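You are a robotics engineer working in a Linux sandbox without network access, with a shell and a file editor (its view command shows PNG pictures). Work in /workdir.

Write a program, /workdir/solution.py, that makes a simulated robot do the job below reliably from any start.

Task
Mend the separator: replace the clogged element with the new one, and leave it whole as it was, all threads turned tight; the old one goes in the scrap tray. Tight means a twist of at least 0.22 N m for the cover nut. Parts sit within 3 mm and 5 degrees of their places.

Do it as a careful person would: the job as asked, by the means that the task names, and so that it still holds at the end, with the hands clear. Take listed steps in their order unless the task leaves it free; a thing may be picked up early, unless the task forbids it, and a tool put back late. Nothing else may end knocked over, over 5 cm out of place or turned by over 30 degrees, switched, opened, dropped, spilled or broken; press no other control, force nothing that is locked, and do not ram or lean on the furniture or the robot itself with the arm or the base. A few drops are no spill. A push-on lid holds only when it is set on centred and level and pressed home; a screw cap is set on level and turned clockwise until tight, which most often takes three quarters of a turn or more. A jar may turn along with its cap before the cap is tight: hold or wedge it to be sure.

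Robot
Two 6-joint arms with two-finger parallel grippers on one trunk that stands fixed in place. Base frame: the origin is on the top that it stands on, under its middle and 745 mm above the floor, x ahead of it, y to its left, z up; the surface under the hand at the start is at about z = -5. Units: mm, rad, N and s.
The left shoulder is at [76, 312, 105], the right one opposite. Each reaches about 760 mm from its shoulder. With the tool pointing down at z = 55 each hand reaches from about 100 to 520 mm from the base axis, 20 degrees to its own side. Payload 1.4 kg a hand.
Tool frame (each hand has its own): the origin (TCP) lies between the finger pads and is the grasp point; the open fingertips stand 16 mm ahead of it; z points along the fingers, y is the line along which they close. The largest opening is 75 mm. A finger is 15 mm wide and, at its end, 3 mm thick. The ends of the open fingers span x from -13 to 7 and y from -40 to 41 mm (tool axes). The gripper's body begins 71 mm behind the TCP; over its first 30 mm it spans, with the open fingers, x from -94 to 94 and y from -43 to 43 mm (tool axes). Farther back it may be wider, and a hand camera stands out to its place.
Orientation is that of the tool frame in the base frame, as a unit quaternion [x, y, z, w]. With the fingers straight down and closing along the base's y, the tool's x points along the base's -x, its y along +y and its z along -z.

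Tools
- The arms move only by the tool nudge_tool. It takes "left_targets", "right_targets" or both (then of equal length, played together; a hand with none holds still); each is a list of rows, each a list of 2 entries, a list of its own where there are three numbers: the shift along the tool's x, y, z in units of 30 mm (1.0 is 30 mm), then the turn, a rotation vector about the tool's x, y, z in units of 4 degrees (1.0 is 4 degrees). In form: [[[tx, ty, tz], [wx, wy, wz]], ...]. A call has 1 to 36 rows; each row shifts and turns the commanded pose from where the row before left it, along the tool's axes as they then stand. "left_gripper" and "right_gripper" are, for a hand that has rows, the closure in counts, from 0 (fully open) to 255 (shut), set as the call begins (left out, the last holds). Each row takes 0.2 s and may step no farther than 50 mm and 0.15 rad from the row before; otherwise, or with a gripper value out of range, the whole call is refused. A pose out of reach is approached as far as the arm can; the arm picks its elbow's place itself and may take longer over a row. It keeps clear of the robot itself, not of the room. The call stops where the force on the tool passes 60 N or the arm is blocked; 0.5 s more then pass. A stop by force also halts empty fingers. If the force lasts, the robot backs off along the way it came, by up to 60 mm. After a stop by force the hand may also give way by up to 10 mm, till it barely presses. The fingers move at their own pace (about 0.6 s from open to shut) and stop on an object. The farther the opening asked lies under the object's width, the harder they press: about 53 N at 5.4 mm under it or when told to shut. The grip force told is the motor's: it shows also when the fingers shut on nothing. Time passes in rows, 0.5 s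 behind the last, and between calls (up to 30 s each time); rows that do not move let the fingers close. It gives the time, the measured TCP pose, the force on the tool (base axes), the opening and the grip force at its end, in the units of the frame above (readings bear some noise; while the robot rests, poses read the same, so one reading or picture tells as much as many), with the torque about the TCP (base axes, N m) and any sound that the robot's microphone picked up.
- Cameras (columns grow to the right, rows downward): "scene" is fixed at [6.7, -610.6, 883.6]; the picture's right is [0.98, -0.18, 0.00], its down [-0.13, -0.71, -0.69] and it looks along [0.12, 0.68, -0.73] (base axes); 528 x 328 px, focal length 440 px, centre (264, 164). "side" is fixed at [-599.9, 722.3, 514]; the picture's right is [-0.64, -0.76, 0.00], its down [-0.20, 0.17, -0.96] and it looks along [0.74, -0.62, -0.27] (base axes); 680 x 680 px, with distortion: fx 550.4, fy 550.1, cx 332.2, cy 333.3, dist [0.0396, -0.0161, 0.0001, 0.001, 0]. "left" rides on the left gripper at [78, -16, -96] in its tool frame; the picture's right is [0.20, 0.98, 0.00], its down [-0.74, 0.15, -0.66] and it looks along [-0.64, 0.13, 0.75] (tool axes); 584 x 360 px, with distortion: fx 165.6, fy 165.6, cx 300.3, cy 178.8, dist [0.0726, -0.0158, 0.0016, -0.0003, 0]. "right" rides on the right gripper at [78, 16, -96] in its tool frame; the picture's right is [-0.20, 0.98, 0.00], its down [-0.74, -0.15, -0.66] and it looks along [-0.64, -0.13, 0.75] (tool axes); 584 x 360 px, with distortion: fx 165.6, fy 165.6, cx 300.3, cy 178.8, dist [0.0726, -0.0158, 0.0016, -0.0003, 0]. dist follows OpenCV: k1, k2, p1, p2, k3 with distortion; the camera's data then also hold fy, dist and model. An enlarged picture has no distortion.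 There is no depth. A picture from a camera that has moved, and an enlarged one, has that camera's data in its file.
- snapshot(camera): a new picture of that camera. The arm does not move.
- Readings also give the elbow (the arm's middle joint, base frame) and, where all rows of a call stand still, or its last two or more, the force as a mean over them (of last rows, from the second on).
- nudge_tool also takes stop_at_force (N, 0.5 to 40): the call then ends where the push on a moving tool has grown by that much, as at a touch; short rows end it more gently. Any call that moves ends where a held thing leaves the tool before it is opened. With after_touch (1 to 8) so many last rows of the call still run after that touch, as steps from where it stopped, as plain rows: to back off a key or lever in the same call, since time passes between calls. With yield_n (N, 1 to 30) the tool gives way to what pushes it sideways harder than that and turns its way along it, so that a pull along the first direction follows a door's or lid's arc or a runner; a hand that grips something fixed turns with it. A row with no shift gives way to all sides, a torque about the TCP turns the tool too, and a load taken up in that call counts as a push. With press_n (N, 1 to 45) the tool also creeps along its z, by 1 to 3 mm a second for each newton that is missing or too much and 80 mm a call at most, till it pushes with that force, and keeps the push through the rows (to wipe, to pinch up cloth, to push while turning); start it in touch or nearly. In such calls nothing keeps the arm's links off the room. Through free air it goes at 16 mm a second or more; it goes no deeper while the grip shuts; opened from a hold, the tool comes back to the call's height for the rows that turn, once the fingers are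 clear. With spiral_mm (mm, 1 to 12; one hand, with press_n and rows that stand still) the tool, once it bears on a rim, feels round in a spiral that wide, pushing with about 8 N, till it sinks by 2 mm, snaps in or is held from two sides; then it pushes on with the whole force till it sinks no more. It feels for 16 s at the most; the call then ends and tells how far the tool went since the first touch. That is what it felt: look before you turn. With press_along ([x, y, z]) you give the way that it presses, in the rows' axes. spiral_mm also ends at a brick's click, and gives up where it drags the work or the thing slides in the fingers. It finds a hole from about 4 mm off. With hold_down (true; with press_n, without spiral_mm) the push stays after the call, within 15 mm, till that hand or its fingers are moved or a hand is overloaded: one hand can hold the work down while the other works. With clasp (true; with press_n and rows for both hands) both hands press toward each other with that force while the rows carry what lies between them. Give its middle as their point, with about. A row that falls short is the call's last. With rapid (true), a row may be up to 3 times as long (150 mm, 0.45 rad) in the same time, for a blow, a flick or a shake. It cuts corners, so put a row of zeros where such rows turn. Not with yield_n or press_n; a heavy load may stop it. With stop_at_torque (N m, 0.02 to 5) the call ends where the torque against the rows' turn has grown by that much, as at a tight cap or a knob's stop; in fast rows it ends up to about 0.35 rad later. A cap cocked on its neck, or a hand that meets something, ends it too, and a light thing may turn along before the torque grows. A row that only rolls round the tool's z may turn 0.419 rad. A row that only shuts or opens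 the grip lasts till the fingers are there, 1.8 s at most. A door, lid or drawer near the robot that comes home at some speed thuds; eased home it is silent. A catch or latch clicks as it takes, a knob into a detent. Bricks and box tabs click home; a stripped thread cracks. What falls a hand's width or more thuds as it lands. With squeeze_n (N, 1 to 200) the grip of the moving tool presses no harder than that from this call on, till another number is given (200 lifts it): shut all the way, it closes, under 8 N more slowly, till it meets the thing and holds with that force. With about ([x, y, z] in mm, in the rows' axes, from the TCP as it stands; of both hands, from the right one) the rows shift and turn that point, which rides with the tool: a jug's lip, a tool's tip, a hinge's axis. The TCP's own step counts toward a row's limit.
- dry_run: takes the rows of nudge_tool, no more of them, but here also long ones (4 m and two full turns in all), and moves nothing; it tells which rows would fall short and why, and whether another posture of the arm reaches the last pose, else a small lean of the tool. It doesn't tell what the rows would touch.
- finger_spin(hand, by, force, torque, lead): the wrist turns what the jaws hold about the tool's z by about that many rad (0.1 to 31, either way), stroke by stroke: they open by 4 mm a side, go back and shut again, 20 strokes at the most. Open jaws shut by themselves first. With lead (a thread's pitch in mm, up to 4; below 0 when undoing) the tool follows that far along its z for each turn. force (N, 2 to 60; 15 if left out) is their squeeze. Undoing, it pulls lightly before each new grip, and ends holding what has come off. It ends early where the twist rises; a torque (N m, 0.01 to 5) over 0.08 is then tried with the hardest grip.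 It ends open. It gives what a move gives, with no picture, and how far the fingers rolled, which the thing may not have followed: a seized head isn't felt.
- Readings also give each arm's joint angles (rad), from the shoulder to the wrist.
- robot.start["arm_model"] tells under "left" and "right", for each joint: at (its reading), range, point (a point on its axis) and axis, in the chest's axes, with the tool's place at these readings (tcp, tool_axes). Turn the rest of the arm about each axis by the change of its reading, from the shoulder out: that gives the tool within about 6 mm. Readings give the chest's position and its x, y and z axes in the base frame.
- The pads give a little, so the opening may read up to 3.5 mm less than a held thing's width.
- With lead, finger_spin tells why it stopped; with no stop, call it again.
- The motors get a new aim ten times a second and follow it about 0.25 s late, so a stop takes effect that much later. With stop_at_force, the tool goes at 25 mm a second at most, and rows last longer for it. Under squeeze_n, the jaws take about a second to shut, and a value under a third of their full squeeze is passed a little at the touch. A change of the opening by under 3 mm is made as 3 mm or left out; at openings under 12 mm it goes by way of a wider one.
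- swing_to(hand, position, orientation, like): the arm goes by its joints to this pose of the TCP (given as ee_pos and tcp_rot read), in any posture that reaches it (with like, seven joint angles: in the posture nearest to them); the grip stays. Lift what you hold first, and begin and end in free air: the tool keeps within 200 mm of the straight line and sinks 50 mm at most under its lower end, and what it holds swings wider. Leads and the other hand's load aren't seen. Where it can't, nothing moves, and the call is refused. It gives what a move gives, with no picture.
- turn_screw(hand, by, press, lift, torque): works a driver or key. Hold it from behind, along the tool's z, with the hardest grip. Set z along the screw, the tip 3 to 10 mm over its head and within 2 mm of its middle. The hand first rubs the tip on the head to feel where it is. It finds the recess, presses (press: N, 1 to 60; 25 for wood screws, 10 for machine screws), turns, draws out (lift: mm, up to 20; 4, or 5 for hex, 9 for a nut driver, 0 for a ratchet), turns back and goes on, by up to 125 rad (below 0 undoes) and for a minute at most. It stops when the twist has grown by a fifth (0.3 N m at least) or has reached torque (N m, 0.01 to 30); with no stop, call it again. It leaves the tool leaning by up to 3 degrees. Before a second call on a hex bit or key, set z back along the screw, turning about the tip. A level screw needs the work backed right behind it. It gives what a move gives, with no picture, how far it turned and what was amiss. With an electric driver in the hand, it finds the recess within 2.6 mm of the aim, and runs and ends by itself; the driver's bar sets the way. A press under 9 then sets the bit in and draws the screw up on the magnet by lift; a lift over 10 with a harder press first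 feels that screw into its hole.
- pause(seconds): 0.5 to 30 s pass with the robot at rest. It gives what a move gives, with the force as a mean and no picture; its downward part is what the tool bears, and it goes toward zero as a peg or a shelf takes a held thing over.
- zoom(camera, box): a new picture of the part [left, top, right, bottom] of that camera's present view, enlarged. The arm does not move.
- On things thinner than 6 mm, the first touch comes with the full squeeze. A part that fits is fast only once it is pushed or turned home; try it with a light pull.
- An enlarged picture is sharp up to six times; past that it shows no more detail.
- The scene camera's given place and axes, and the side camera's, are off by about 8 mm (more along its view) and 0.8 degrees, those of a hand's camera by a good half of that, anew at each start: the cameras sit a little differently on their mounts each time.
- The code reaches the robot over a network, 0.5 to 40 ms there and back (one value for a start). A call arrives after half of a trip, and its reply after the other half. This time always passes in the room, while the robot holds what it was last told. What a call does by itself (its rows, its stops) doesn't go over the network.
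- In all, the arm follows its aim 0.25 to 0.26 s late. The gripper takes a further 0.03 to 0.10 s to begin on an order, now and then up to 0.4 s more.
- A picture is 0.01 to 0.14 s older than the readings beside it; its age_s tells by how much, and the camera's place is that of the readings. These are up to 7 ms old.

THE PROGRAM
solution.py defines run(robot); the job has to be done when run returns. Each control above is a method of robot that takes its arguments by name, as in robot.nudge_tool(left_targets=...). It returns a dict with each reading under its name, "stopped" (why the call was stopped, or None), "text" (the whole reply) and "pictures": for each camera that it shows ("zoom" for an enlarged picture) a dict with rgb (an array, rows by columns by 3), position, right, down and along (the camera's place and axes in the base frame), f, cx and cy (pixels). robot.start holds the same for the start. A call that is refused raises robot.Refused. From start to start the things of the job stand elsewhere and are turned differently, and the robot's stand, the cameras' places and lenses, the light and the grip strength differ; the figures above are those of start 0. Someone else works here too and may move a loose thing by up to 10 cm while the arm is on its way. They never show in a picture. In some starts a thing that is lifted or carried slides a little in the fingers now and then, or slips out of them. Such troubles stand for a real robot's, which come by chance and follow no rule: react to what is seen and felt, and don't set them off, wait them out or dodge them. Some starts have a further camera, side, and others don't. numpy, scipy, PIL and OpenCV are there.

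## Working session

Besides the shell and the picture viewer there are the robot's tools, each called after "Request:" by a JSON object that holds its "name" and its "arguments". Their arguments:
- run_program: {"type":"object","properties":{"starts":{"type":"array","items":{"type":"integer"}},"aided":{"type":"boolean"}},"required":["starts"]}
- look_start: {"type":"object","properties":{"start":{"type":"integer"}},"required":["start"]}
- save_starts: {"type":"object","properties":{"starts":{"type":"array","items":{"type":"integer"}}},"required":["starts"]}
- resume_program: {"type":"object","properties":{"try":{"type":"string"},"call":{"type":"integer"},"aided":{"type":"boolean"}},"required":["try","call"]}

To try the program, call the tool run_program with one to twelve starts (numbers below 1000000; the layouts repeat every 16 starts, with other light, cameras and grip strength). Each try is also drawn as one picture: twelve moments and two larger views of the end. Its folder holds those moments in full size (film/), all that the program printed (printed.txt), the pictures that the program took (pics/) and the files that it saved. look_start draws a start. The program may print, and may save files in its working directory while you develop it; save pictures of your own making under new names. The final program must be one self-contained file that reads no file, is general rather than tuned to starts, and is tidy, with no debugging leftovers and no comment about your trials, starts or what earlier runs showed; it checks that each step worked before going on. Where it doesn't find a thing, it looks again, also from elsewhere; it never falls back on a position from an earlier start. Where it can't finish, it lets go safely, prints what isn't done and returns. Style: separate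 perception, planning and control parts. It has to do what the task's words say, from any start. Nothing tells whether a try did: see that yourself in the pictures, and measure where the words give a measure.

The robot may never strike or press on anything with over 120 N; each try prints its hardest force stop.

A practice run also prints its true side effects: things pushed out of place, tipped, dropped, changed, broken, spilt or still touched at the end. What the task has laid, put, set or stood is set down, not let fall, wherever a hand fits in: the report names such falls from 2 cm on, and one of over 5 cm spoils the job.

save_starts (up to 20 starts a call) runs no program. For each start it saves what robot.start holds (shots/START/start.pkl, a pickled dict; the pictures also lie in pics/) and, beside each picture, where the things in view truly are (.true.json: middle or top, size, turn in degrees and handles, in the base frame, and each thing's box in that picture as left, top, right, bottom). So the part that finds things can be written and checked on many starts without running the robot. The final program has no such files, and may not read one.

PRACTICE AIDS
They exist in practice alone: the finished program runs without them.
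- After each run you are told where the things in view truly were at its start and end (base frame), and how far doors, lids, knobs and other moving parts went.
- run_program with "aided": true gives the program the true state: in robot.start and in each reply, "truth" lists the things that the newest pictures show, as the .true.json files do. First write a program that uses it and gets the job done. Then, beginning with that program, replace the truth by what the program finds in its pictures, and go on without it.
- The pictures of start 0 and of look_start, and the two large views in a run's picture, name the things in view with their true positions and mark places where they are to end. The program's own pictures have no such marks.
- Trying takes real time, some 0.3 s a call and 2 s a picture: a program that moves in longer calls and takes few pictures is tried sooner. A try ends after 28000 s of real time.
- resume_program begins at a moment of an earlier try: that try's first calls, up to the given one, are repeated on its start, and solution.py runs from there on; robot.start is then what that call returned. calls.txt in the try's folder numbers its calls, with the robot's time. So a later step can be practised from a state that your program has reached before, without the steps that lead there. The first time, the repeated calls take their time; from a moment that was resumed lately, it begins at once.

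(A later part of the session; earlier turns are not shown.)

```bash
cd /workdir && wc -l parts/* && ls runs | tail -30
```

```text
  147 parts/10_geometry.py
  141 parts/20_robot.py
  178 parts/25_shapes.py
   90 parts/30_view.py
  175 parts/40_fit.py
  119 parts/45_calib.py
   87 parts/50_scene.py
  150 parts/60_plan.py
  137 parts/62_sites.py
   89 parts/64_planner.py
  177 parts/70_arm.py
  122 parts/75_observer.py
  185 parts/80_handler.py
  111 parts/85_nut.py
   95 parts/90_job.py
 2003 total
021_start102
021_start104
021_start107
021_start108
021_start110
021_start111
021_start112
021_start114
021_start115
022_start101
022_start103
022_start104
022_start105
022_start106
022_start108
022_start109
022_start110
022_start111
022_start112
022_start115
023_start208
023_start209
023_start210
023_start211
023_start212
023_start217
023_start219
023_start220
023_start221
023_start222
```

```bash
cd /workdir && cat parts/10_geometry.py parts/20_robot.py parts/25_shapes.py parts/30_view.py
```

```text
"""Replace the clogged element of the fuel separator.

One arm does the job. It first calibrates itself from its hand camera, finds
the parts by fitting their outlines to pictures, and then takes the separator
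apart and builds it up again, looking at the result of every step.

Units: mm, rad, N. Poses are 4 x 4 matrices in the base frame.
"""
import contextlib
import itertools
from dataclasses import dataclass, field, replace

import cv2
import numpy as np
from scipy.spatial import ConvexHull
from scipy.spatial.transform import Rotation


class Trouble(Exception):
    """A step did not work out."""


class Refusal(Trouble):
    """The robot would not begin a move."""


class Stopped(Trouble):
    """The robot ended a move early."""


# =============================================================================
# Geometry
# =============================================================================

UP = np.array([0.0, 0.0, 1.0])
RANDOM = np.random.default_rng(0)


def length(v):
    return np.linalg.norm(v, axis=-1)


def unit(v):
    v = np.asarray(v, float)
    return v / np.maximum(length(v), 1e-12)[..., None]


def wrap(angle, period=2 * np.pi):
    return (angle + period / 2) % period - period / 2


def bearing(v):
    return np.arctan2(v[1], v[0])


def around(angle):
    """Level unit vectors at the given bearings."""
    return np.stack([np.cos(angle), np.sin(angle), np.zeros_like(angle)], axis=-1)


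def rot(vector):
    return cv2.Rodrigues(np.asarray(vector, float))[0]


def rotvec(frame):
    return Rotation.from_matrix(frame[:3, :3]).as_rotvec()


def pose(position=(0, 0, 0), rotation=np.eye(3)):
    out = np.eye(4)
    out[:3, :3], out[:3, 3] = rotation, position
    return out


def small_pose(six):
    return pose(six[:3], rot(six[3:6]))


def six_of(frame):
    return np.r_[frame[:3, 3], rotvec(frame)]


def adjoint(frame):
    """Turns small moves in a frame's axes into the same moves in its parent's axes."""
    turn = frame[:3, :3]
    return np.block([[turn, np.cross(frame[:3, 3], turn.T).T], [np.zeros((3, 3)), turn]])


def inv(frame):
    return pose(-frame[:3, :3].T @ frame[:3, 3], frame[:3, :3].T)


def apply(frame, points):
    return np.asarray(points, float) @ frame[:3, :3].T + frame[:3, 3]


def raised(frame, height):
    return pose(height * UP) @ frame


def swivel(centre, angle):
    """A turn about the vertical through `centre`."""
    turn = rot(angle * UP)
    return pose(centre - turn @ centre, turn)


def blend(a, b, t):
    return pose(a[:3, 3] + t * (b[:3, 3] - a[:3, 3]), a[:3, :3] @ rot(t * rotvec(inv(a) @ b)))


def apart(a, b):
    """Distance and angle between two poses."""
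    step = inv(a) @ b
    return length(step[:3, 3]), np.arccos(np.clip((np.trace(step) - 2) / 2, -1, 1))


def steps_between(a, b, distance, angle):
    """Even steps from one pose to another, none longer than `distance` and `angle`."""
    count = 1 + int((np.array(apart(a, b)) / [distance, angle]).max())
    return [blend(a, b, (i + 1) / count) for i in range(count)]


def tilt_of(frame):
    return np.arccos(np.clip(frame[2, 2], -1, 1))


def is_lying(frame):
    return np.sin(tilt_of(frame)) > 0.4


def aligning(a, b):
    """The least move that lays the origin and z axis of one pose on those of another."""
    across = np.cross(a[:3, 2], b[:3, 2])
    turn = rot(unit(across) * np.arctan2(length(across), a[:3, 2] @ b[:3, 2]))
    return pose(b[:3, 3] - turn @ a[:3, 3], turn)


def prism(radius, low, high, centre=(0, 0, 0)):
    """Corners of an upright prism that encloses a cylinder."""
    ring = radius / np.cos(np.pi / 12) * around((np.arange(12) + 0.5) * np.pi / 6) + centre
    return np.vstack([ring + z * UP for z in np.linspace(low, high, 2 + int((high - low) // 35))])


def box(xs, ys, zs):
    return np.array(list(itertools.product(xs, ys, zs)), float)


# =============================================================================
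# The robot's build
# =============================================================================

SIDE = {"left": 1.0, "right": -1.0}
FULL_OPENING = 75.0
TOOL_DOWN = np.diag([-1.0, 1.0, -1.0])

# An arm at zero joint angles: upper arm upright, forearm ahead, fingers down.
JOINT_POINTS = np.array([[0, 0, 0], [20, 0, 0], [20, 0, 264], [265, 0, 324], [265, 0, 250], [265, 0, 250.0]])
JOINT_AXES = np.array([[0, 0, 1], [0, 1, 0], [0, 1, 0], [0, 1, 0], [-1, 0, 0], [0, 0, -1.0]])
JOINT_LOW = np.array([-2.58, -1.535, -1.535, -3.106, -1.535, -2.059])
JOINT_HIGH = np.array([2.58, 2.059, 1.483, -0.035, 1.535, 2.059])
HOME_TCP = pose([221.0, 0, 83.7], TOOL_DOWN)
WRIST = apply(inv(HOME_TCP), JOINT_POINTS[5])
LINK_MASSES = [(1, 1.4, [20, 0, 132]), (2, 1.0, [140, 0, 315]), (3, 0.45, [300, 0, 262]),
               (4, 0.4, [265, 0, 245]), (5, 0.7, [262, 0, 175])]
SAG_PER_NM = np.radians([0, 0.08, 0.13, 0.25, 1.05, 0])


def arm_base(hand):
    return np.array([60.0, 300.0 * SIDE[hand], 105.0])


def tool_pose(position, heading, lean):
    """Fingers down, then leaned by `lean` so that they point toward `heading`."""
    return pose(position, rot(heading * UP) @ rot([0, -lean, 0]) @ TOOL_DOWN)


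def heading_of(tool):
    return bearing(tool[:3, 1]) - np.pi / 2


class Chain:
    """The six links of an arm whose shoulder has the pose `base`."""

    def __init__(self, base):
        self.base = base

    def frames(self, q):
        frame, frames = self.base, []
        for point, axis, angle in zip(JOINT_POINTS, JOINT_AXES, q):
            turn = rot(axis * angle)
            frame = frame @ pose(point - turn @ point, turn)
            frames.append(frame)
        return frames

    def forward(self, q):
        return self.frames(q)[-1] @ HOME_TCP

    def inverse(self, tool):
        """Joint angles for a tool pose (elbow up), or None if it is too far away."""
        tool = inv(self.base) @ tool
        wrist = apply(tool, WRIST)
        yaw = bearing(wrist)
        axes = rot(-yaw * UP) @ tool[:3, :3]
        bend = np.arcsin(np.clip(-axes[1, 2], -1, 1))
        pitch = np.arctan2(-axes[0, 2], -axes[2, 2])
        rest = rot([bend, 0, 0]) @ rot([0, -pitch, 0]) @ axes
        roll = np.arctan2(rest[0, 1], rest[1, 1])
        offset, upper, fore, drop = length(np.diff(JOINT_POINTS[:5], axis=0))
        out = length(wrist[:2]) + drop * np.sin(pitch) - offset
        high = wrist[2] + drop * np.cos(pitch)
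        cosine = (out ** 2 + high ** 2 - upper ** 2 - fore ** 2) / (2 * upper * fore)
        if abs(cosine) > 1:
            return None
        knee = np.arccos(cosine)
        shoulder = np.arctan2(out, high) - np.arctan2(fore * np.sin(knee), upper + fore * cosine)
        elbow = knee - np.arctan2(*(JOINT_POINTS[3] - JOINT_POINTS[2])[::2])
        return np.array([yaw, shoulder, elbow, pitch - shoulder - elbow, bend, roll])

    def torques(self, q, masses):
        """What gravity does to the joints (N m) through masses given as link, kg and centre."""
        frames = self.frames(q)
        pivots = np.array([apply(f, p) for f, p in zip(frames, JOINT_POINTS)])
        axes = np.array([f[:3, :3] @ a for f, a in zip(frames, JOINT_AXES)])
        torques = np.zeros(6)
        for link, mass, centre in masses:
            lever = apply(frames[link], centre) - pivots
            moment = lever[:, 0] * axes[:, 1] - lever[:, 1] * axes[:, 0]
            torques[:link + 1] += 0.00981 * mass * moment[:link + 1]
        return torques

    def sag(self, q):
        """How far the joints bend under the arm's weight, unseen by the motors."""
        return SAG_PER_NM * self.torques(q, LINK_MASSES)


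def read_pose(reply, hand):
    return pose(reply[hand + "_ee_pos"], Rotation.from_quat(reply[hand + "_tcp_rot"]).as_matrix())


def camera_pose(picture):
    axes = np.column_stack([picture["right"], picture["down"], picture["along"]])
    return pose(picture["position"], Rotation.from_matrix(axes).as_matrix())


class Kinematics:
    """Links what the motors read to where the hand and its camera truly are, in a frame that is level."""

    def __init__(self, hand, start):
        self.hand = hand
        self.read = Chain(pose(arm_base(hand)))
        self.given_mount = inv(read_pose(start, hand)) @ camera_pose(start["pictures"][hand])
        self.set_errors(np.zeros(14))

    def set_errors(self, errors):
        """Takes six joint offsets, the six errors of the camera's mount and the two tilts of the stand."""
        self.errors, self.offsets = errors, errors[:6]
        self.mount = self.given_mount @ small_pose(errors[6:12])
        self.true = Chain(pose(arm_base(self.hand), rot([*errors[12:], 0])))

    def true_angles(self, motors):
        return motors + self.offsets + self.read.sag(motors)

    def motor_angles(self, q):
        return q - self.offsets - self.read.sag(q - self.offsets)

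    def true_pose(self, reading):
        return self.true.forward(self.true_angles(self.read.inverse(reading)))

    def anchor(self, reading, camera):
        """Sets the joint offsets from one known pose of the camera; this holds near that posture."""
        change = self.true.inverse(camera @ inv(self.mount)) - self.true_angles(self.read.inverse(reading))
        self.set_errors(self.errors + np.r_[change, np.zeros(8)])

    def reading_at(self, picture):
        return camera_pose(picture) @ inv(self.given_mount)


def hand_hulls(opening):
    """Corner points of the gripper's convex pieces, in the tool frame."""
    hulls = [box((-92, 6), (-45, 45), (-52, -82)), box((-75, -13), (-31, 31), (-82, -150))]
    finger = np.array([[7.5, 0, 16], [7.5, 3.5, 16], [-5, 0, 16], [-5, 3.5, 16], [8, 0, -53], [8, 23, -53],
                       [-56, 0, -53], [-56, 23, -53]])
    carriage = box((-95, 8), (-1, 25), (-40, -62))
    for side in (1, -1):
        hulls += [(piece + [0, opening / 2, 0]) * [1, side, 1] for piece in (finger, carriage)]
    return hulls


# =============================================================================
# The things of the job. Each has its own frame: origin under its middle, z up.
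# =============================================================================

# Heights above the table
TRAY_FLOOR = 4.0
SEAT, BOWL_RIM, ELEMENT_TOP, TUBE_TOP, STUD_TIP = 43.0, 50.0, 125.0, 128.0, 170.0
COVER_ON_STUD = 76.0            # the cover's foot when the stud meets its bore
NUT_SEAT, THREAD_START = 155.0, 164.0
PITCH = 1.5


def crease(points, tangents, first, second, outline_only=False):
    """Edge samples: place, direction and the normals of the two faces that meet there."""
    columns = np.broadcast_arrays(points, unit(tangents), unit(first), unit(second))
    return np.column_stack([*columns, np.full(len(points), outline_only)])


def rim(radius, z, facing, count=48, side=1, centre=(0, 0, 0)):
    """A circle where a level face (looking up: +1, down: -1) meets a wall (outer: +1, inner: -1)."""
    out = around((np.arange(count) + 0.5) * 2 * np.pi / count)
    return crease(radius * out + z * UP + centre, np.cross(UP, out), side * out if side else facing * UP,
                  facing * UP if facing else side * out)


def border(corners, count, normal=UP):
    """The sides of a flat polygon."""
    shares = np.linspace(0.1, 0.9, count)[:, None]
    corners = np.asarray(corners, float)
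    return np.vstack([crease(a + shares * (b - a), b - a, normal, normal)
                      for a, b in zip(corners, np.roll(corners, 1, axis=0))])


def rectangle(x, y, z):
    return np.array([[x, y, z], [-x, y, z], [-x, -y, z], [x, -y, z]], float)


def wall(radius, low, high, count):
    """Samples of a turned surface: radius, height, and the normal's outward and upward parts."""
    return np.array([[radius, z, 1.0, 0.0] for z in np.linspace(low, high, count)])


@dataclass(eq=False)
class Shape:
    name: str
    edges: np.ndarray
    hulls: list
    turned: np.ndarray = field(default_factory=lambda: np.zeros((0, 4)))
    cores: tuple = ()           # opaque cylinders (radius, low, high), which hide what lies behind them
    colour: str = ""            # what the spots look like
    spots: tuple = ()
    blanks: tuple = ()          # places that lack the colour
    skin: float = 0.0           # spots on the axis are seen on a wall of this radius
    symmetry: float = 0.0       # the turn about z after which it looks the same; 0 if it is round
    radius: float = 0.0
    height: float = 0.0
    rests: tuple = (0,)         # the tilts, in degrees, at which it can rest on the table
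    perches: tuple = ()         # the heights at which it can rest on the stud, its seat first

    @property
    def size(self):
        """How far it reaches from its middle."""
        return length(np.vstack(self.hulls) - self.height / 2 * UP).max()

    def middle(self, place):
        return apply(place, self.height / 2 * UP)

    def resting(self, spot, tilt=0, direction=0.0):
        """Its pose on a level surface, with its middle over `spot` and its axis tilted toward `direction`."""
        turn = rot(direction * UP) @ rot([0, np.radians(tilt), 0]) @ rot(np.pi / 6 * UP)
        lowest = (np.vstack(self.hulls) @ turn[2]).min()
        return pose(spot - self.height / 2 * turn[:, 2] * [1, 1, 0] - lowest * UP, turn)

    def outline(self, eyes, thin=1):
        """Points, directions and visibility of the outline, for each eye (in the shape's frame)."""
        edges, (r, z, outward, upward) = self.edges[::thin], self.turned[::thin].T
        sight = unit(eyes[:, None] - edges[:, :3])
        first, second = (sight * edges[:, 6:9]).sum(axis=2) > 0, (sight * edges[:, 9:12]).sum(axis=2) > 0
        seen = [np.where(edges[:, 12] > 0, first ^ second, first | second)]
        points, tangents = [np.broadcast_to(edges[:, :3], sight.shape)], [np.broadcast_to(edges[:, 3:6], sight.shape)]
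        cosine = (outward * r - upward * (eyes[:, 2:] - z)) / (outward * length(eyes[:, :2])[:, None] + 1e-9)
        for side in (1, -1):
            out = around(bearing(eyes.T)[:, None] + side * np.arccos(np.clip(cosine, -1, 1)))
            points.append(r[:, None] * out + z[:, None] * UP)
            tangents.append(outward[:, None] * UP - upward[:, None] * out)
            seen.append(np.abs(cosine) < 0.95)
        points, tangents, seen = (np.concatenate(pieces, axis=1) for pieces in (points, tangents, seen))
        return points, tangents, seen & ~self.hides(eyes[:, None], points, -0.8)

    def hides(self, eye, points, grown):
        """Whether the sight lines from the eye to the points cross a core."""
        way = eye - points
        a, b = (way[..., :2] ** 2).sum(axis=-1) + 1e-9, (way[..., :2] * points[..., :2]).sum(axis=-1)
        hidden = np.zeros(a.shape, bool)
        for radius, low, high in self.cores:
            square = b ** 2 - a * ((points[..., :2] ** 2).sum(axis=-1) - (radius + grown) ** 2)
            root = np.sqrt(np.maximum(square, 0))
            levels = [(z - points[..., 2]) / (way[..., 2] + 1e-9) for z in (low - grown, high + grown)]
            enters = np.maximum(np.maximum((-b - root) / a, np.minimum(*levels)), 0)
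            hidden |= enters < np.minimum(np.minimum((-b + root) / a, np.maximum(*levels)), 1)
        return hidden


def joined(lower, upper, place):
    """One shape made of two on the same axis; `place` is the upper one's pose in the frame of the lower."""
    edges, height = upper.edges.copy(), place[2, 3]
    edges[:, :12] = (edges[:, :12].reshape(-1, 3) @ place[:3, :3].T).reshape(-1, 12)
    edges[:, 2] += height
    return replace(lower, edges=np.vstack([lower.edges, edges]),
                   turned=np.vstack([lower.turned, upper.turned + [0, height, 0, 0]]),
                   cores=lower.cores + tuple((radius, low + height, high + height) for radius, low, high in upper.cores))


def element_shape(name, colour):
    edges = [rim(29.0, 81.1, 1), rim(7.7, 82.0, 1, 24, side=0), rim(29.0, 0.9, -1), rim(7.7, 0.0, -1, 24, side=0),
             rim(28.4, 77.2, 0), rim(28.2, 6.2, 0)]
    return Shape(name, np.vstack(edges), [prism(29, 0, 82)], wall(28.6, 8, 74, 14), cores=((29, 0, 4), (26, 0, 82), (29, 78, 82)),
                 colour=colour, spots=tuple(np.outer([8.5, 25, 42, 59, 75], UP)), blanks=(3 * UP, 78.7 * UP), skin=28.0,
                 radius=29.0, height=82.0, rests=(0, 90), perches=(SEAT, TUBE_TOP, STUD_TIP))


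def cover_shape():
    bend = np.radians(np.linspace(8, 68, 8))
    turned = [wall(17.9, 100, 110, 6), wall(5.9, 99, 110, 5)]
    for radius, rounding, shoulder in ((42.0, 23.5, 76.5), (39.1, 16.5, 74.0)):
        dome = [radius - rounding * (1 - np.cos(bend)), shoulder + 20 * np.sin(bend), np.cos(bend), np.sin(bend)]
        turned += [np.column_stack(dome), wall(radius, 6, 74, 13)]
    edges = [rim(39.1, 0.0, -1, side=-1), rim(42.0, 0.0, -1), rim(17.9, 112.0, 1, 32)]
    return Shape("filter cover", np.vstack(edges), [prism(42, 0, 94), prism(18, 94, 112)], np.vstack(turned),
                 radius=42.0, height=112.0, rests=(0, 90), perches=(SEAT, BOWL_RIM, COVER_ON_STUD, ELEMENT_TOP))


def nut_shape():
    low, high, edges = 8.2, 23.6, [rim(12.9, 0.0, -1, 36)]
    for lobe in np.arange(6) * np.pi / 3:
        out = around(lobe + np.radians([-10, -3.5, 3.5, 10]))
        inward = around(lobe + np.radians(30 + np.array([-42, -14, 14, 42])))
        scallop = 22.4 * around(lobe + np.pi / 6) - 5.9 * inward
        for (z, facing), (points, normal) in itertools.product(((low, -1), (high, 1)), ((19.7 * out, out), (scallop, inward))):
            edges.append(crease(points + z * UP, np.cross(UP, normal), normal, facing * UP))
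        for angle, before, after in np.radians([(-15, -30, -11.5), (-7.5, -11.5, -4), (0, -4, 4), (7.5, 4, 11.5), (15, 11.5, 30)]):
            points = 19.8 * around(lobe + angle) + np.linspace(low + 2, high - 2, 4)[:, None] * UP
            edges.append(crease(points, UP, around(lobe + before), around(lobe + after), outline_only=True))
    return Shape("cover nut", np.vstack(edges), [prism(12.9, 0, low), prism(20, low, high)], wall(12.9, 1, 6.5, 6),
                 cores=((12.9, 0, low), (17.3, low, high)), colour="dark", spots=((0, 0, 13), (0, 0, 19)),
                 skin=17.0, symmetry=np.pi / 3, radius=20.0, height=24.0, rests=(0, 47, 90, 180),
                 perches=(THREAD_START, NUT_SEAT + 2))


def base_shape():
    bolts = rectangle(62, 52, 13)
    edges = [border(rectangle(75.2, 65.2, 5.7), 12), rim(49.8, 50.0, 1, 64, side=0), rim(44.5, 50.0, 1, 48, side=0)]
    edges += [rim(5.4, 0.0, 1, 18, side=0, centre=bolt) for bolt in bolts] + [rim(3.8, 170.0, 1, 12, side=0)]
    hulls = [box((-76, 76), (-66, 66), (0, 13)), prism(54, 0, 50), box((-92, 92), (-12, 12), (0, 40)), prism(8, 0, 170)]
    return Shape("separator", np.vstack(edges), hulls, np.vstack([wall(7.0, 56, 124, 10), wall(4.8, 133, 166, 12)]),
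                 cores=((50, 0, 50),), colour="yellow",
                 spots=(*bolts, (80, 0, 24), (-80, 0, 24)), symmetry=np.pi, radius=50.0, height=170.0)


def tray_shape():
    hulls = [box((-90, 90), (-70, 70), (0, TRAY_FLOOR))]
    for side in (1, -1):
        hulls += [box((86 * side, 90 * side), (-70, 70), (0, 35)), box((-90, 90), (66 * side, 70 * side), (0, 35))]
    return Shape("scrap tray", border(rectangle(90, 70, 35), 14), hulls, colour="red",
                 spots=(*rectangle(72, 52, 32), (0, 0, 32)), symmetry=np.pi, radius=70.0, height=35.0)


def leaflet_shape():
    face = np.array([[-210, -96, 1], [210, -96, 1], [210, 45, 264], [-210, 45, 264.0]])
    hull = np.vstack([face + [0, -3, 2], face + [0, 8, 2], rectangle(210, 97, 0)])
    return Shape("leaflet", border(face, 14, np.array([0, -0.88, 0.47])), [hull], colour="pale",
                 spots=tuple(0.9 * face + 0.1 * face.mean(axis=0)), symmetry=2 * np.pi, radius=210.0, height=265.0)


NEW, OLD = element_shape("new element", "yellow"), element_shape("clogged element", "dark")
COVER, NUT, BASE, TRAY, LEAFLET = cover_shape(), nut_shape(), base_shape(), tray_shape(), leaflet_shape()


# =============================================================================
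# Perception: pictures
# =============================================================================

class View:
    """An undistorted picture of the hand camera, with where it was taken from."""

    def __init__(self, picture, kinematics, opening):
        self.rgb = np.ascontiguousarray(picture["rgb"], np.uint8)
        self.f = float(picture["f"])
        self.centre = np.array([picture["cx"], picture["cy"]]) - 0.5
        self.size = np.array(self.rgb.shape[1::-1])
        self.light = np.percentile(self.rgb[::8, ::8, 1], 75) + 4.0
        self.smooth = cv2.GaussianBlur(256 * self.rgb.astype(np.uint16), (0, 0), 0.8)
        self.shade = 0.5 * float(self.rgb.mean()) + 5.0
        self.opening = opening
        self.reading = kinematics.reading_at(picture)
        self.edge_maps = {}
        self.locate(kinematics)

    def locate(self, kinematics):
        self.tool = kinematics.true_pose(self.reading)
        self.camera = self.tool @ kinematics.mount
        self.eye = self.camera[:3, 3]
        self.covered = self.hand_mask()

    def shift(self, correction):
        """Corrects where the picture was taken from."""
        self.tool, self.camera = correction @ self.tool, correction @ self.camera
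        self.eye = self.camera[:3, 3]

    def project(self, points):
        """Pixels of points, and whether they show."""
        local = (points - self.eye) @ self.camera[:3, :3]
        pixels = self.centre + self.f * local[..., :2] / np.maximum(local[..., 2:], 1.0)
        inside = (local[..., 2] > 20) & ((pixels > 2) & (pixels < self.size - 3)).all(axis=-1)
        return pixels, inside & ~self.at(self.covered, pixels)

    def rays(self, pixels):
        """Directions, in the camera's axes, in which these pixels look."""
        flat = (np.asarray(pixels, float) - self.centre) / self.f
        return unit(np.column_stack([flat, np.ones(len(flat))]))

    def mask_of(self, hulls, margin):
        """The pixels that convex bodies cover, or come within `margin` (rad) of."""
        mask = np.zeros(self.rgb.shape[:2], np.uint8)
        for hull in hulls:
            local = apply(inv(self.camera), hull)
            corners = cv2.convexHull(np.int32(self.centre + self.f * local[:, :2] / np.maximum(local[:, 2:], 10.0)))
            cv2.fillConvexPoly(mask, corners, 1)
            cv2.polylines(mask, [corners], True, 1, 1 + int(2 * margin * self.f))
        return mask > 0

    def hand_mask(self, margin=0.025):
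        return self.mask_of([apply(self.tool, hull) for hull in hand_hulls(self.opening)], margin)

    def between_fingers(self):
        """Counts as covered only what can hide a part that is between the fingers."""
        self.covered = self.mask_of([apply(self.tool, hull) for hull in hand_hulls(self.opening) if hull[:, 2].max() < 0], 0.005)
        return self

    @staticmethod
    def at(image, pixels):
        index = np.clip(np.rint(pixels), 0, np.array(image.shape[1::-1]) - 1).astype(int)
        return image[index[..., 1], index[..., 0]]

    def tones(self, blur):
        """The picture on a logarithmic scale, so that contrast counts alike in light and shade."""
        light = cv2.GaussianBlur(self.rgb.astype(np.float32), (0, 0), blur)
        return np.log(light + self.shade)

    def edges_at(self, pixels, blur):
        """Per pixel a complex number: twice the edge normal's angle, and a strength that levels off at 1."""
        stride = max(1, int(blur) // 2)
        if blur not in self.edge_maps:
            down, right = np.gradient(self.tones(blur)[::stride, ::stride], stride, axis=(0, 1))
            slope = (right + 1j * down) * np.float32(np.hypot(blur, 0.8))
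            edges = (slope ** 2).sum(axis=2) / ((np.abs(slope) ** 2).sum(axis=2) + 0.04 ** 2)
            self.edge_maps[blur] = np.int8(127 * np.dstack([edges.real, edges.imag]))
        edges = self.at(self.edge_maps[blur], pixels / stride)
        return (edges[..., 0] + 1j * edges[..., 1]) / 127

    def looks(self, colour, pixels):
        """From 0 to 1, how much the pixels are of that colour."""
        red, green, blue = np.moveaxis(self.at(self.rgb, pixels) + 4.0, -1, 0)
        measure = {"red": lambda: (red / green - 1.25) / 0.4, "yellow": lambda: (green / blue - 1.3) / 0.4,
                   "dark": lambda: (0.85 - green / self.light) / 0.25, "pale": lambda: (green / self.light - 0.55) / 0.3}[colour]()
        return np.clip(measure, 0, 1)
```

```bash
cd /workdir && cat parts/40_fit.py parts/45_calib.py parts/50_scene.py
```

```text
# =============================================================================
# Perception: finding a shape's pose from its outline
# =============================================================================

def trace(shape, places, view, others=(), thin=1):
    """The outline of a shape at each of `places`: points, pixels, normals in the picture, visibility."""
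    turns, shifts = places[:, :3, :3], places[:, :3, 3]
    points, tangents, seen = shape.outline(np.einsum("cji,cj->ci", turns, view.eye - shifts), thin)
    points = points @ turns.transpose(0, 2, 1) + shifts[:, None]
    pixels, shown = view.project(points)
    along = unit(view.project(points + 0.1 * tangents @ turns.transpose(0, 2, 1))[0] - pixels)
    for other, place in others:
        seen = seen & ~other.hides(apply(inv(place), view.eye), apply(inv(place), points), 0.5)
    return points, pixels, along[..., ::-1] * [1, -1], seen & shown


def colour_agreement(shape, places, views):
    """From 0 to 1, how well the pictures have the shape's colour at each place."""
    if not shape.colour:
        return np.ones(len(places))
    spots = np.array(shape.spots + shape.blanks) @ places[:, :3, :3].transpose(0, 2, 1) + places[:, None, :3, 3]
    axes, blank, total, count = places[:, None, :3, 2], np.arange(spots.shape[1]) >= len(shape.spots), 0.3, 0.5
    for view in views:
        pixels, shown = view.project(spots + shape.skin * unit(np.cross(axes, np.cross(view.eye - spots, axes))))
        total = total + (np.abs(view.looks(shape.colour, pixels) - blank) * shown).sum(axis=1)
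        count = count + shown.sum(axis=1)
    return total / count


def edge_agreement(shape, places, views, slack, others=(), thin=1):
    """From 0 to 1, how well the pictures show the shape's outline within `slack` (mm) of each place."""
    if len(places) > 600:
        return np.concatenate([edge_agreement(shape, half, views, slack, others, thin) for half in np.array_split(places, 2)])
    total, count = 0.0, 0.0
    for view in views:
        distance = np.median(length(places[:, :3, 3] + shape.height / 2 * UP - view.eye))
        blur = 2 ** np.clip(np.round(np.log2(0.6 * slack * view.f / distance)), 0, 4)
        _, pixels, normals, seen = trace(shape, places, view, others, thin)
        match = (view.edges_at(pixels, blur) * (normals[..., 0] - 1j * normals[..., 1]) ** 2).real
        total, count = total + (match * seen).sum(axis=1), count + seen.sum(axis=1) + 0.1 * seen.shape[1]
    return total / count


def edges_near(view, pixels, normals, reach):
    """For each outline pixel the offset along its normal to the likeliest edge, and that edge's strength."""
    steps = np.arange(-int(reach) - 2, int(reach) + 3)
    lanes = np.array([-2, 0, 2])[:, None, None, None] * (normals[:, None, ::-1] * [1, -1])
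    grid = np.float32(pixels[:, None] + steps[:, None] * normals[:, None] + lanes)
    lanes = [cv2.remap(view.smooth, lane, None, cv2.INTER_LINEAR, borderMode=cv2.BORDER_REPLICATE) for lane in grid]
    profile = np.mean(lanes, axis=0) / 256
    slope = length(np.gradient(profile, axis=1)) / (profile.mean(axis=(1, 2))[:, None] + view.shade)
    before, middle, after = slope[:, :-2], slope[:, 1:-1], slope[:, 2:]
    strength = np.where((middle > before) & (middle >= after), middle ** 2 / (middle ** 2 + 0.04 ** 2), 0)
    offsets = steps[1:-1] + 0.5 * (after - before) / np.maximum(2 * middle - before - after, 1e-9)
    best = (np.sqrt(strength * middle) * np.exp(-0.5 * (steps[1:-1] / (0.6 * reach)) ** 2)).argmax(axis=1)
    rows = np.arange(len(pixels))
    return np.clip(offsets[rows, best], -reach - 2, reach + 2), strength[rows, best]


def outline_slopes(shape, place, view, others):
    """The visible outline: pixels, normals, pixels per mm, and how it shifts with small moves in the shape's frame."""
    points, pixels, normals, seen = (a[0] for a in trace(shape, place[None], view, others))
    points, pixels, normals = points[seen], pixels[seen], normals[seen]
    depth = (points - view.eye) @ view.camera[:3, 2]
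    pull = np.column_stack([view.f * normals, ((view.centre - pixels) * normals).sum(axis=1)]) / depth[:, None]
    pull = pull @ view.camera[:3, :3].T @ place[:3, :3]
    scale = view.f / max((place[:3, 3] - view.eye) @ view.camera[:3, 2], 50.0)
    return pixels, normals, scale, np.column_stack([pull, np.cross(apply(inv(place), points), pull)])


def outline_equations(shape, place, view, reach, others):
    """Normal equations for the small move, in the shape's frame, that lays its outline on the picture's edges."""
    pixels, normals, scale, slope = outline_slopes(shape, place, view, others)
    if len(pixels) < 6:
        return np.zeros((6, 6)), np.zeros(6)
    offsets, strength = edges_near(view, pixels, normals, max(reach * scale, 2.0))
    noise = np.hypot(0.7, 0.25 * reach * scale)
    weight = strength * noise ** 2 / (noise ** 2 + 0.5 * offsets ** 2) ** 2
    return (slope.T * weight) @ slope, slope.T @ (weight * offsets)


def home_in(shape, guess, views, doubt, others):
    """A coarse-to-fine random search for a few different moves that explain the pictures, in multiples of `doubt`."""
    random, count = np.random.default_rng(0), doubt.shape[1]
    slopes = np.vstack([slope / scale for *_, scale, slope in (outline_slopes(shape, guess, v, others) for v in views)]) @ doubt
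    squares, axes = np.linalg.eigh(slopes.T @ slopes / max(len(slopes), 1))
    effect = np.sqrt(np.maximum(squares, 1e-12))
    best, slack = np.zeros((1, count)), max(effect.max() / 2, 0.8)
    tries = 1.3 * random.normal(size=(int(min(40 * np.prod(np.hypot(1, 2 * effect / slack)), 2500)), count))
    while slack > 0.35:
        tries = np.vstack([best, tries])
        places = guess @ np.array([small_pose(move) for move in tries @ (doubt @ axes).T])
        scores = edge_agreement(shape, places, views, slack + 0.3, others, thin=2) - 0.002 * (tries ** 2).sum(axis=1)
        tries, best = tries[np.argsort(-scores - 0.5 * colour_agreement(shape, places, views))], []
        while len(tries) and len(best) < 12:
            best.append(tries[0])
            tries = tries[length((tries - tries[0]) * effect) > slack]
        slack *= 0.7
        tries = np.repeat(best, 40, axis=0) + random.normal(size=(40 * len(best), count)) * np.minimum(0.9, 0.7 * slack / effect)
    return np.array(best[:4]) @ axes.T


@dataclass
class Sighting:
    place: np.ndarray
    score: float                # how well the outline lies on edges, from 0 to 1
    colour: float               # how well the colour agrees, from 0 to 1
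    weight: np.ndarray          # the inverse covariance of the place, in the shape's frame

    @property
    def merit(self):
        return self.score + 0.5 * self.colour

    @property
    def is_sure(self):
        return self.score > 0.27 and self.colour > 0.45


def fit(shape, guess, views, doubt, others=()):
    """Refines a pose. The columns of `doubt` are the likely errors of the guess, as moves in the shape's frame."""
    sightings = []
    for amounts in home_in(shape, guess, views, doubt, others):
        for reach in (2.5, 2.0, 1.5, 1.2, 1.0, 0.8, 0.8):
            equations = [outline_equations(shape, guess @ small_pose(doubt @ amounts), view, reach, others) for view in views]
            normal, pull = (sum(terms) for terms in zip(*equations))
            amounts = amounts + np.linalg.solve(np.eye(len(amounts)) + doubt.T @ normal @ doubt, doubt.T @ pull - amounts)
        place = guess @ small_pose(doubt @ amounts)
        score = edge_agreement(shape, place[None], views, 0.5, others)[0] - 0.002 * amounts @ amounts
        sightings.append(Sighting(place, score, colour_agreement(shape, place[None], views)[0], normal))
    return max(sightings, key=lambda sighting: sighting.merit)


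def doubt_of(sideways, upward, tilt=0.0, turn=0.0):
    return np.diag([sideways, sideways, upward, tilt, tilt, turn])


def level_doubt(shape, place, sideways, upward):
    """The likely errors in the pose of a thing that rests on a level surface."""
    tilt, turn = (0.02, sideways / shape.size) if is_lying(place) else (0.0, 0.0)
    level = adjoint(inv(place) @ pose(shape.middle(place))) @ doubt_of(sideways, upward, tilt, turn)
    return np.column_stack([level, [0, 0, 0, 0, 0, 2.5 * sideways / shape.size]])


def spread_over(place, pivot, radius, step, turns):
    """Copies of a pose, shifted over a level disc and turned about the vertical through `pivot`."""
    ticks = step * np.arange(-int(radius / step), int(radius / step) + 1)
    shifts = box(ticks, ticks, (0,))
    shifts = shifts[length(shifts) <= radius + step / 2]
    places = np.repeat([swivel(pivot, turn) @ place for turn in turns], len(shifts), axis=0)
    places[:, :3, 3] += np.tile(shifts, (len(turns), 1))
    return places


def search(shape, about, radius, views, others=()):
    """The pose that agrees best with the pictures, within `radius` of `about` and at any turn about the vertical."""
    step = min(0.2 * shape.radius, 24.0, max(radius / 3, 1.0))
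    period = 2 * np.pi if is_lying(about) else shape.symmetry
    count = max(1, int(np.ceil(period * shape.size / step / 1.2)))
    turn = period / count
    places = spread_over(about, shape.middle(about), radius, step, turn * np.arange(count))

    def best(places, keep, thin):
        scores = edge_agreement(shape, places, views, step, others, thin) * (0.6 + colour_agreement(shape, places, views))
        return places[np.argsort(-scores)[:keep]]

    if shape.colour:
        places = places[np.sort(np.argsort(-colour_agreement(shape, places, views))[:15000])]
    places = best(best(places, 400, 5), 12, 1)
    while step > 1.2:
        step, turn = step / 2, turn / 2
        finer = [spread_over(place, shape.middle(place), 1.2 * step, step, np.unique([-turn, 0, turn])) for place in places]
        places = best(np.unique(np.vstack(finer).round(6), axis=0), 8, 1)
    return places[0]


# =============================================================================
# Perception: self-calibration
# =============================================================================

def features_of(view):
    """Rays, their angular precision and descriptors of the picture's corners, the gripper's left out."""
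    sift = cv2.SIFT_create(nfeatures=1200, contrastThreshold=0.012, enable_precise_upscale=True)
    keys, descriptors = sift.detectAndCompute(cv2.cvtColor(view.rgb, cv2.COLOR_RGB2GRAY), None)
    if len(keys) < 2:
        return np.zeros((0, 3)), np.zeros(0), np.zeros((0, 128), np.float32)
    rays = view.rays([key.pt for key in keys])
    blur = 0.35 * np.maximum(1.0, np.array([key.size for key in keys]) / 3) / view.f
    free = ~view.at(view.hand_mask(0.1), np.array([key.pt for key in keys]))
    return rays[free], blur[free], np.sqrt(descriptors / descriptors.sum(axis=1, keepdims=True))[free]


def match_features(first, second):
    """Indices of the features that two pictures have in common."""
    if min(len(first[0]), len(second[0])) < 20:
        return [], []
    likeness = first[2] @ second[2].T
    rows, partner = np.arange(len(likeness)), likeness.argmax(axis=1)
    best, mutual = likeness[rows, partner], likeness.argmax(axis=0)[partner] == rows
    likeness[rows, partner] = 0
    rows = rows[mutual & (1 - best < 0.65 * (1 - likeness.max(axis=1)))]
    if len(rows) < 15:
        return [], []
    a, b = first[0][rows], second[0][partner[rows]]
    _, agree = cv2.findEssentialMat(a[:, :2] / a[:, 2:], b[:, :2] / b[:, 2:], np.eye(3),
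                                    cv2.USAC_MAGSAC, 0.999, 0.008)
    if agree is None or np.count_nonzero(agree) < 12:
        return [], []
    rows = rows[agree.ravel() > 0]
    return rows, partner[rows]


def ray_misses(first, second, rays_a, rays_b):
    """The angle by which each pair of rays from two cameras misses meeting."""
    a, b = rays_a @ first[:3, :3].T, rays_b @ second[:3, :3].T
    base = unit(second[:3, 3] - first[:3, 3])
    across_a, across_b = np.cross(base, a), np.cross(base, b)
    return (across_a * b).sum(axis=1) / np.sqrt(0.5 * (across_a ** 2 + across_b ** 2).sum(axis=1) + 1e-3)


class Calibration:
    """Finds the arm's errors under which the rays of matched features meet and known things stand upright."""

    SPREAD = np.r_[np.radians([0.01, 1, 1, 3, 3, 3]), 4, 4, 12, np.radians([0.4, 0.4, 0.4, 1.5, 1.5])]
    BACKLASH = np.radians([0.11, 0.15, 0.12, 0.12, 0.1, 0.1])
    UPRIGHT = np.array([20, 20, 20, 1e-4, 1e-4, 0.2])

    def __init__(self, kinematics):
        self.kinematics = kinematics
        self.views, self.angles, self.features, self.pairs, self.sightings = [], [], [], [], {}

    def add(self, view):
        new = features_of(view)
        for index, old in enumerate(self.features):
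            a, b = match_features(old, new)
            if len(a):
                self.pairs.append((index, len(self.views), old[0][a], new[0][b], np.hypot(old[1][a], new[1][b])))
        motors = self.kinematics.read.inverse(view.reading)
        self.angles.append(motors + self.kinematics.read.sag(motors))
        self.views.append(view)
        self.features.append(new)

    def add_sighting(self, index, camera, sighting):
        self.sightings[index] = inv(camera) @ sighting.place, sighting.weight

    def cameras(self, errors, backlash):
        kin = self.kinematics
        kin.set_errors(errors)
        return [kin.true.forward(q + kin.offsets + play) @ kin.mount for q, play in zip(self.angles, backlash)]

    def linearise(self, unknowns):
        """Each camera's pose, and how it moves in its own axes with the unknowns."""
        errors, backlash = unknowns[:14], unknowns[20:].reshape(-1, 6)
        moved = [self.cameras(errors + step, backlash) for step in 1e-5 * np.eye(14)]
        cameras, slopes = self.cameras(errors, backlash), np.zeros((len(self.views), 6, len(unknowns)))
        for i, camera in enumerate(cameras):
            slopes[i, :, :14] = np.array([six_of(inv(camera) @ others[i]) for others in moved]).T / 1e-5
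            slopes[i, :, 20 + 6 * i:26 + 6 * i] = slopes[i, :, :6]
        return cameras, slopes

    def ray_equations(self, cameras, slopes, slack):
        nudges = [small_pose(step) for step in 1e-5 * np.eye(6)]
        for i, j, rays_a, rays_b, blur in self.pairs:
            miss = ray_misses(cameras[i], cameras[j], rays_a, rays_b)
            varied = [ray_misses(cameras[i] @ nudge, cameras[j], rays_a, rays_b) for nudge in nudges]
            varied += [ray_misses(cameras[i], cameras[j] @ nudge, rays_a, rays_b) for nudge in nudges]
            slope, weight = (np.array(varied) - miss) / 1e-5, 0.25 / (blur ** 2 + (miss / slack) ** 2)
            yield np.vstack([slopes[i], slopes[j]]), (slope * weight) @ slope.T, -slope @ (weight * miss)

    def sighting_equations(self, cameras, slopes, place):
        for i, (seen, weight) in self.sightings.items():
            frame = inv(place) @ cameras[i]
            link, miss = -adjoint(frame) @ slopes[i], six_of(frame @ seen)
            link[:, 14:20] = np.eye(6)
            weight = 0.3 * weight / np.sqrt(1 + miss @ weight @ miss / 50)
            yield link, weight, weight @ miss

    def solve(self, place=np.eye(4)):
        """Updates the kinematics. The sighted thing, upright near `place`, levels the frame; its place is returned."""
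        spread = np.r_[self.SPREAD, self.UPRIGHT, np.tile(self.BACKLASH, len(self.views))]
        unknowns = np.r_[self.kinematics.errors, np.zeros(len(spread) - 14)]
        for slack in (30, 20, 12, 8, 5, 3, 2, 1.5, 1.5, 1.5):
            cameras, slopes = self.linearise(unknowns)
            equations = list(self.ray_equations(cameras, slopes, slack))
            equations += self.sighting_equations(cameras, slopes, place @ small_pose(unknowns[14:20]))
            normal, pull = np.diag(spread ** -2.0), -unknowns / spread ** 2
            for link, more_normal, more_pull in equations:
                normal, pull = normal + link.T @ more_normal @ link, pull + link.T @ more_pull
            unknowns = unknowns + np.linalg.solve(normal, pull)
        self.kinematics.set_errors(unknowns[:14])
        for view in self.views:
            view.locate(self.kinematics)
        return place @ small_pose(unknowns[14:20])


# =============================================================================
# Perception: the scene
# =============================================================================

class Scene:
    """How the things stand, as far as it is known."""

    def __init__(self):
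        self.places = {}
        self.thread = "loose"       # or "tight", or "jammed"

    @property
    def table(self):
        return self.places[BASE][2, 3] if BASE in self.places else -5.0

    def on_stud(self, height):
        return self.places[BASE][:3, 3] + height * UP

    def height(self, shape):
        return self.places[shape][2, 3] - self.table

    def off_axis(self, point):
        return length((point - self.on_stud(0))[:2])

    def at_stud(self, place):
        return self.off_axis(place[:3, 3]) < 45

    def stack(self):
        """The things that make up the separator just now, from the bottom up."""
        return [shape for shape in (BASE, OLD, NEW, COVER, NUT) if shape in self.places and self.at_stud(self.places[shape])]

    def home(self, shape):
        """Where a part is to be put in the end."""
        return pose(apply(self.places[TRAY], TRAY_FLOOR * UP) if shape is OLD else self.on_stud(shape.perches[0]))

    def is_home(self, shape):
        if shape not in self.places:
            return False
        place = self.places[shape]
        if shape is OLD:
            return (np.abs(apply(inv(self.places[TRAY]), OLD.middle(place))) < [70, 50, 55]).all()
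        return self.off_axis(place[:3, 3]) < 6 and self.height(shape) < shape.perches[0] + 3.5 and tilt_of(place) < 0.09

    def separator(self, without=None):
        """The separator as it stands, as one shape."""
        whole = BASE
        for shape in self.stack()[1:]:
            if shape is not without:
                whole = joined(whole, shape, inv(self.places[BASE]) @ self.places[shape])
        return whole

    def hulls(self, without=()):
        return [apply(place, hull) for shape, place in self.places.items() if shape not in without for hull in shape.hulls]

    def others(self, shape):
        return [(other, place) for other, place in self.places.items() if other is not shape and other.cores]

    def register(self, view, shape, guess, doubt):
        """Corrects where a picture was taken from by the separator in it, leaving out a part that is about at `guess`."""
        base = self.places[BASE]
        sighting = fit(self.separator(shape), base, [view], doubt_of(doubt, doubt), [(shape, guess)])
        if sighting.score > 0.15 + 0.03 * apart(base, sighting.place)[0] / doubt:
            view.shift(base @ inv(sighting.place))

    def candidates(self, shape, centre, radius, views):
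        """For each way in which a thing can rest, its likeliest pose within `radius` of `centre`; the best first."""
        others, spot, sightings = self.others(shape), np.r_[centre[:2], self.table], []
        for tilt in shape.rests:
            place = search(shape, shape.resting(spot, tilt), radius, views, others)
            sightings.append(fit(shape, place, views, level_doubt(shape, place, 3, 3), others))
        if self.off_axis(centre) < radius + 20:
            sightings += [fit(shape, pose(self.on_stud(height)), views, doubt_of(2, 3, 0.03, 0.5), others) for height in shape.perches]
        return [sighting.place for sighting in sorted(sightings, key=lambda sighting: -sighting.merit)]

    def recognise(self, shape, guess, views):
        """A thing's pose from close pictures of the place `guess`, or None if most of them do not show it."""
        if self.at_stud(guess):
            for view in views:
                self.register(view, shape, guess, 2.5)
        best = 0.0, None
        for place in self.candidates(shape, shape.middle(guess), 25, views)[:4]:
            sightings = [fit(shape, place, [view], doubt_of(1.5, 1.5, 0.01, 0.01), self.others(shape)) for view in views]
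            if np.mean([sighting.is_sure for sighting in sightings]) > 0.5:
                best = max(best, (sum(sighting.merit for sighting in sightings), place), key=lambda item: item[0])
        return best[1]
```

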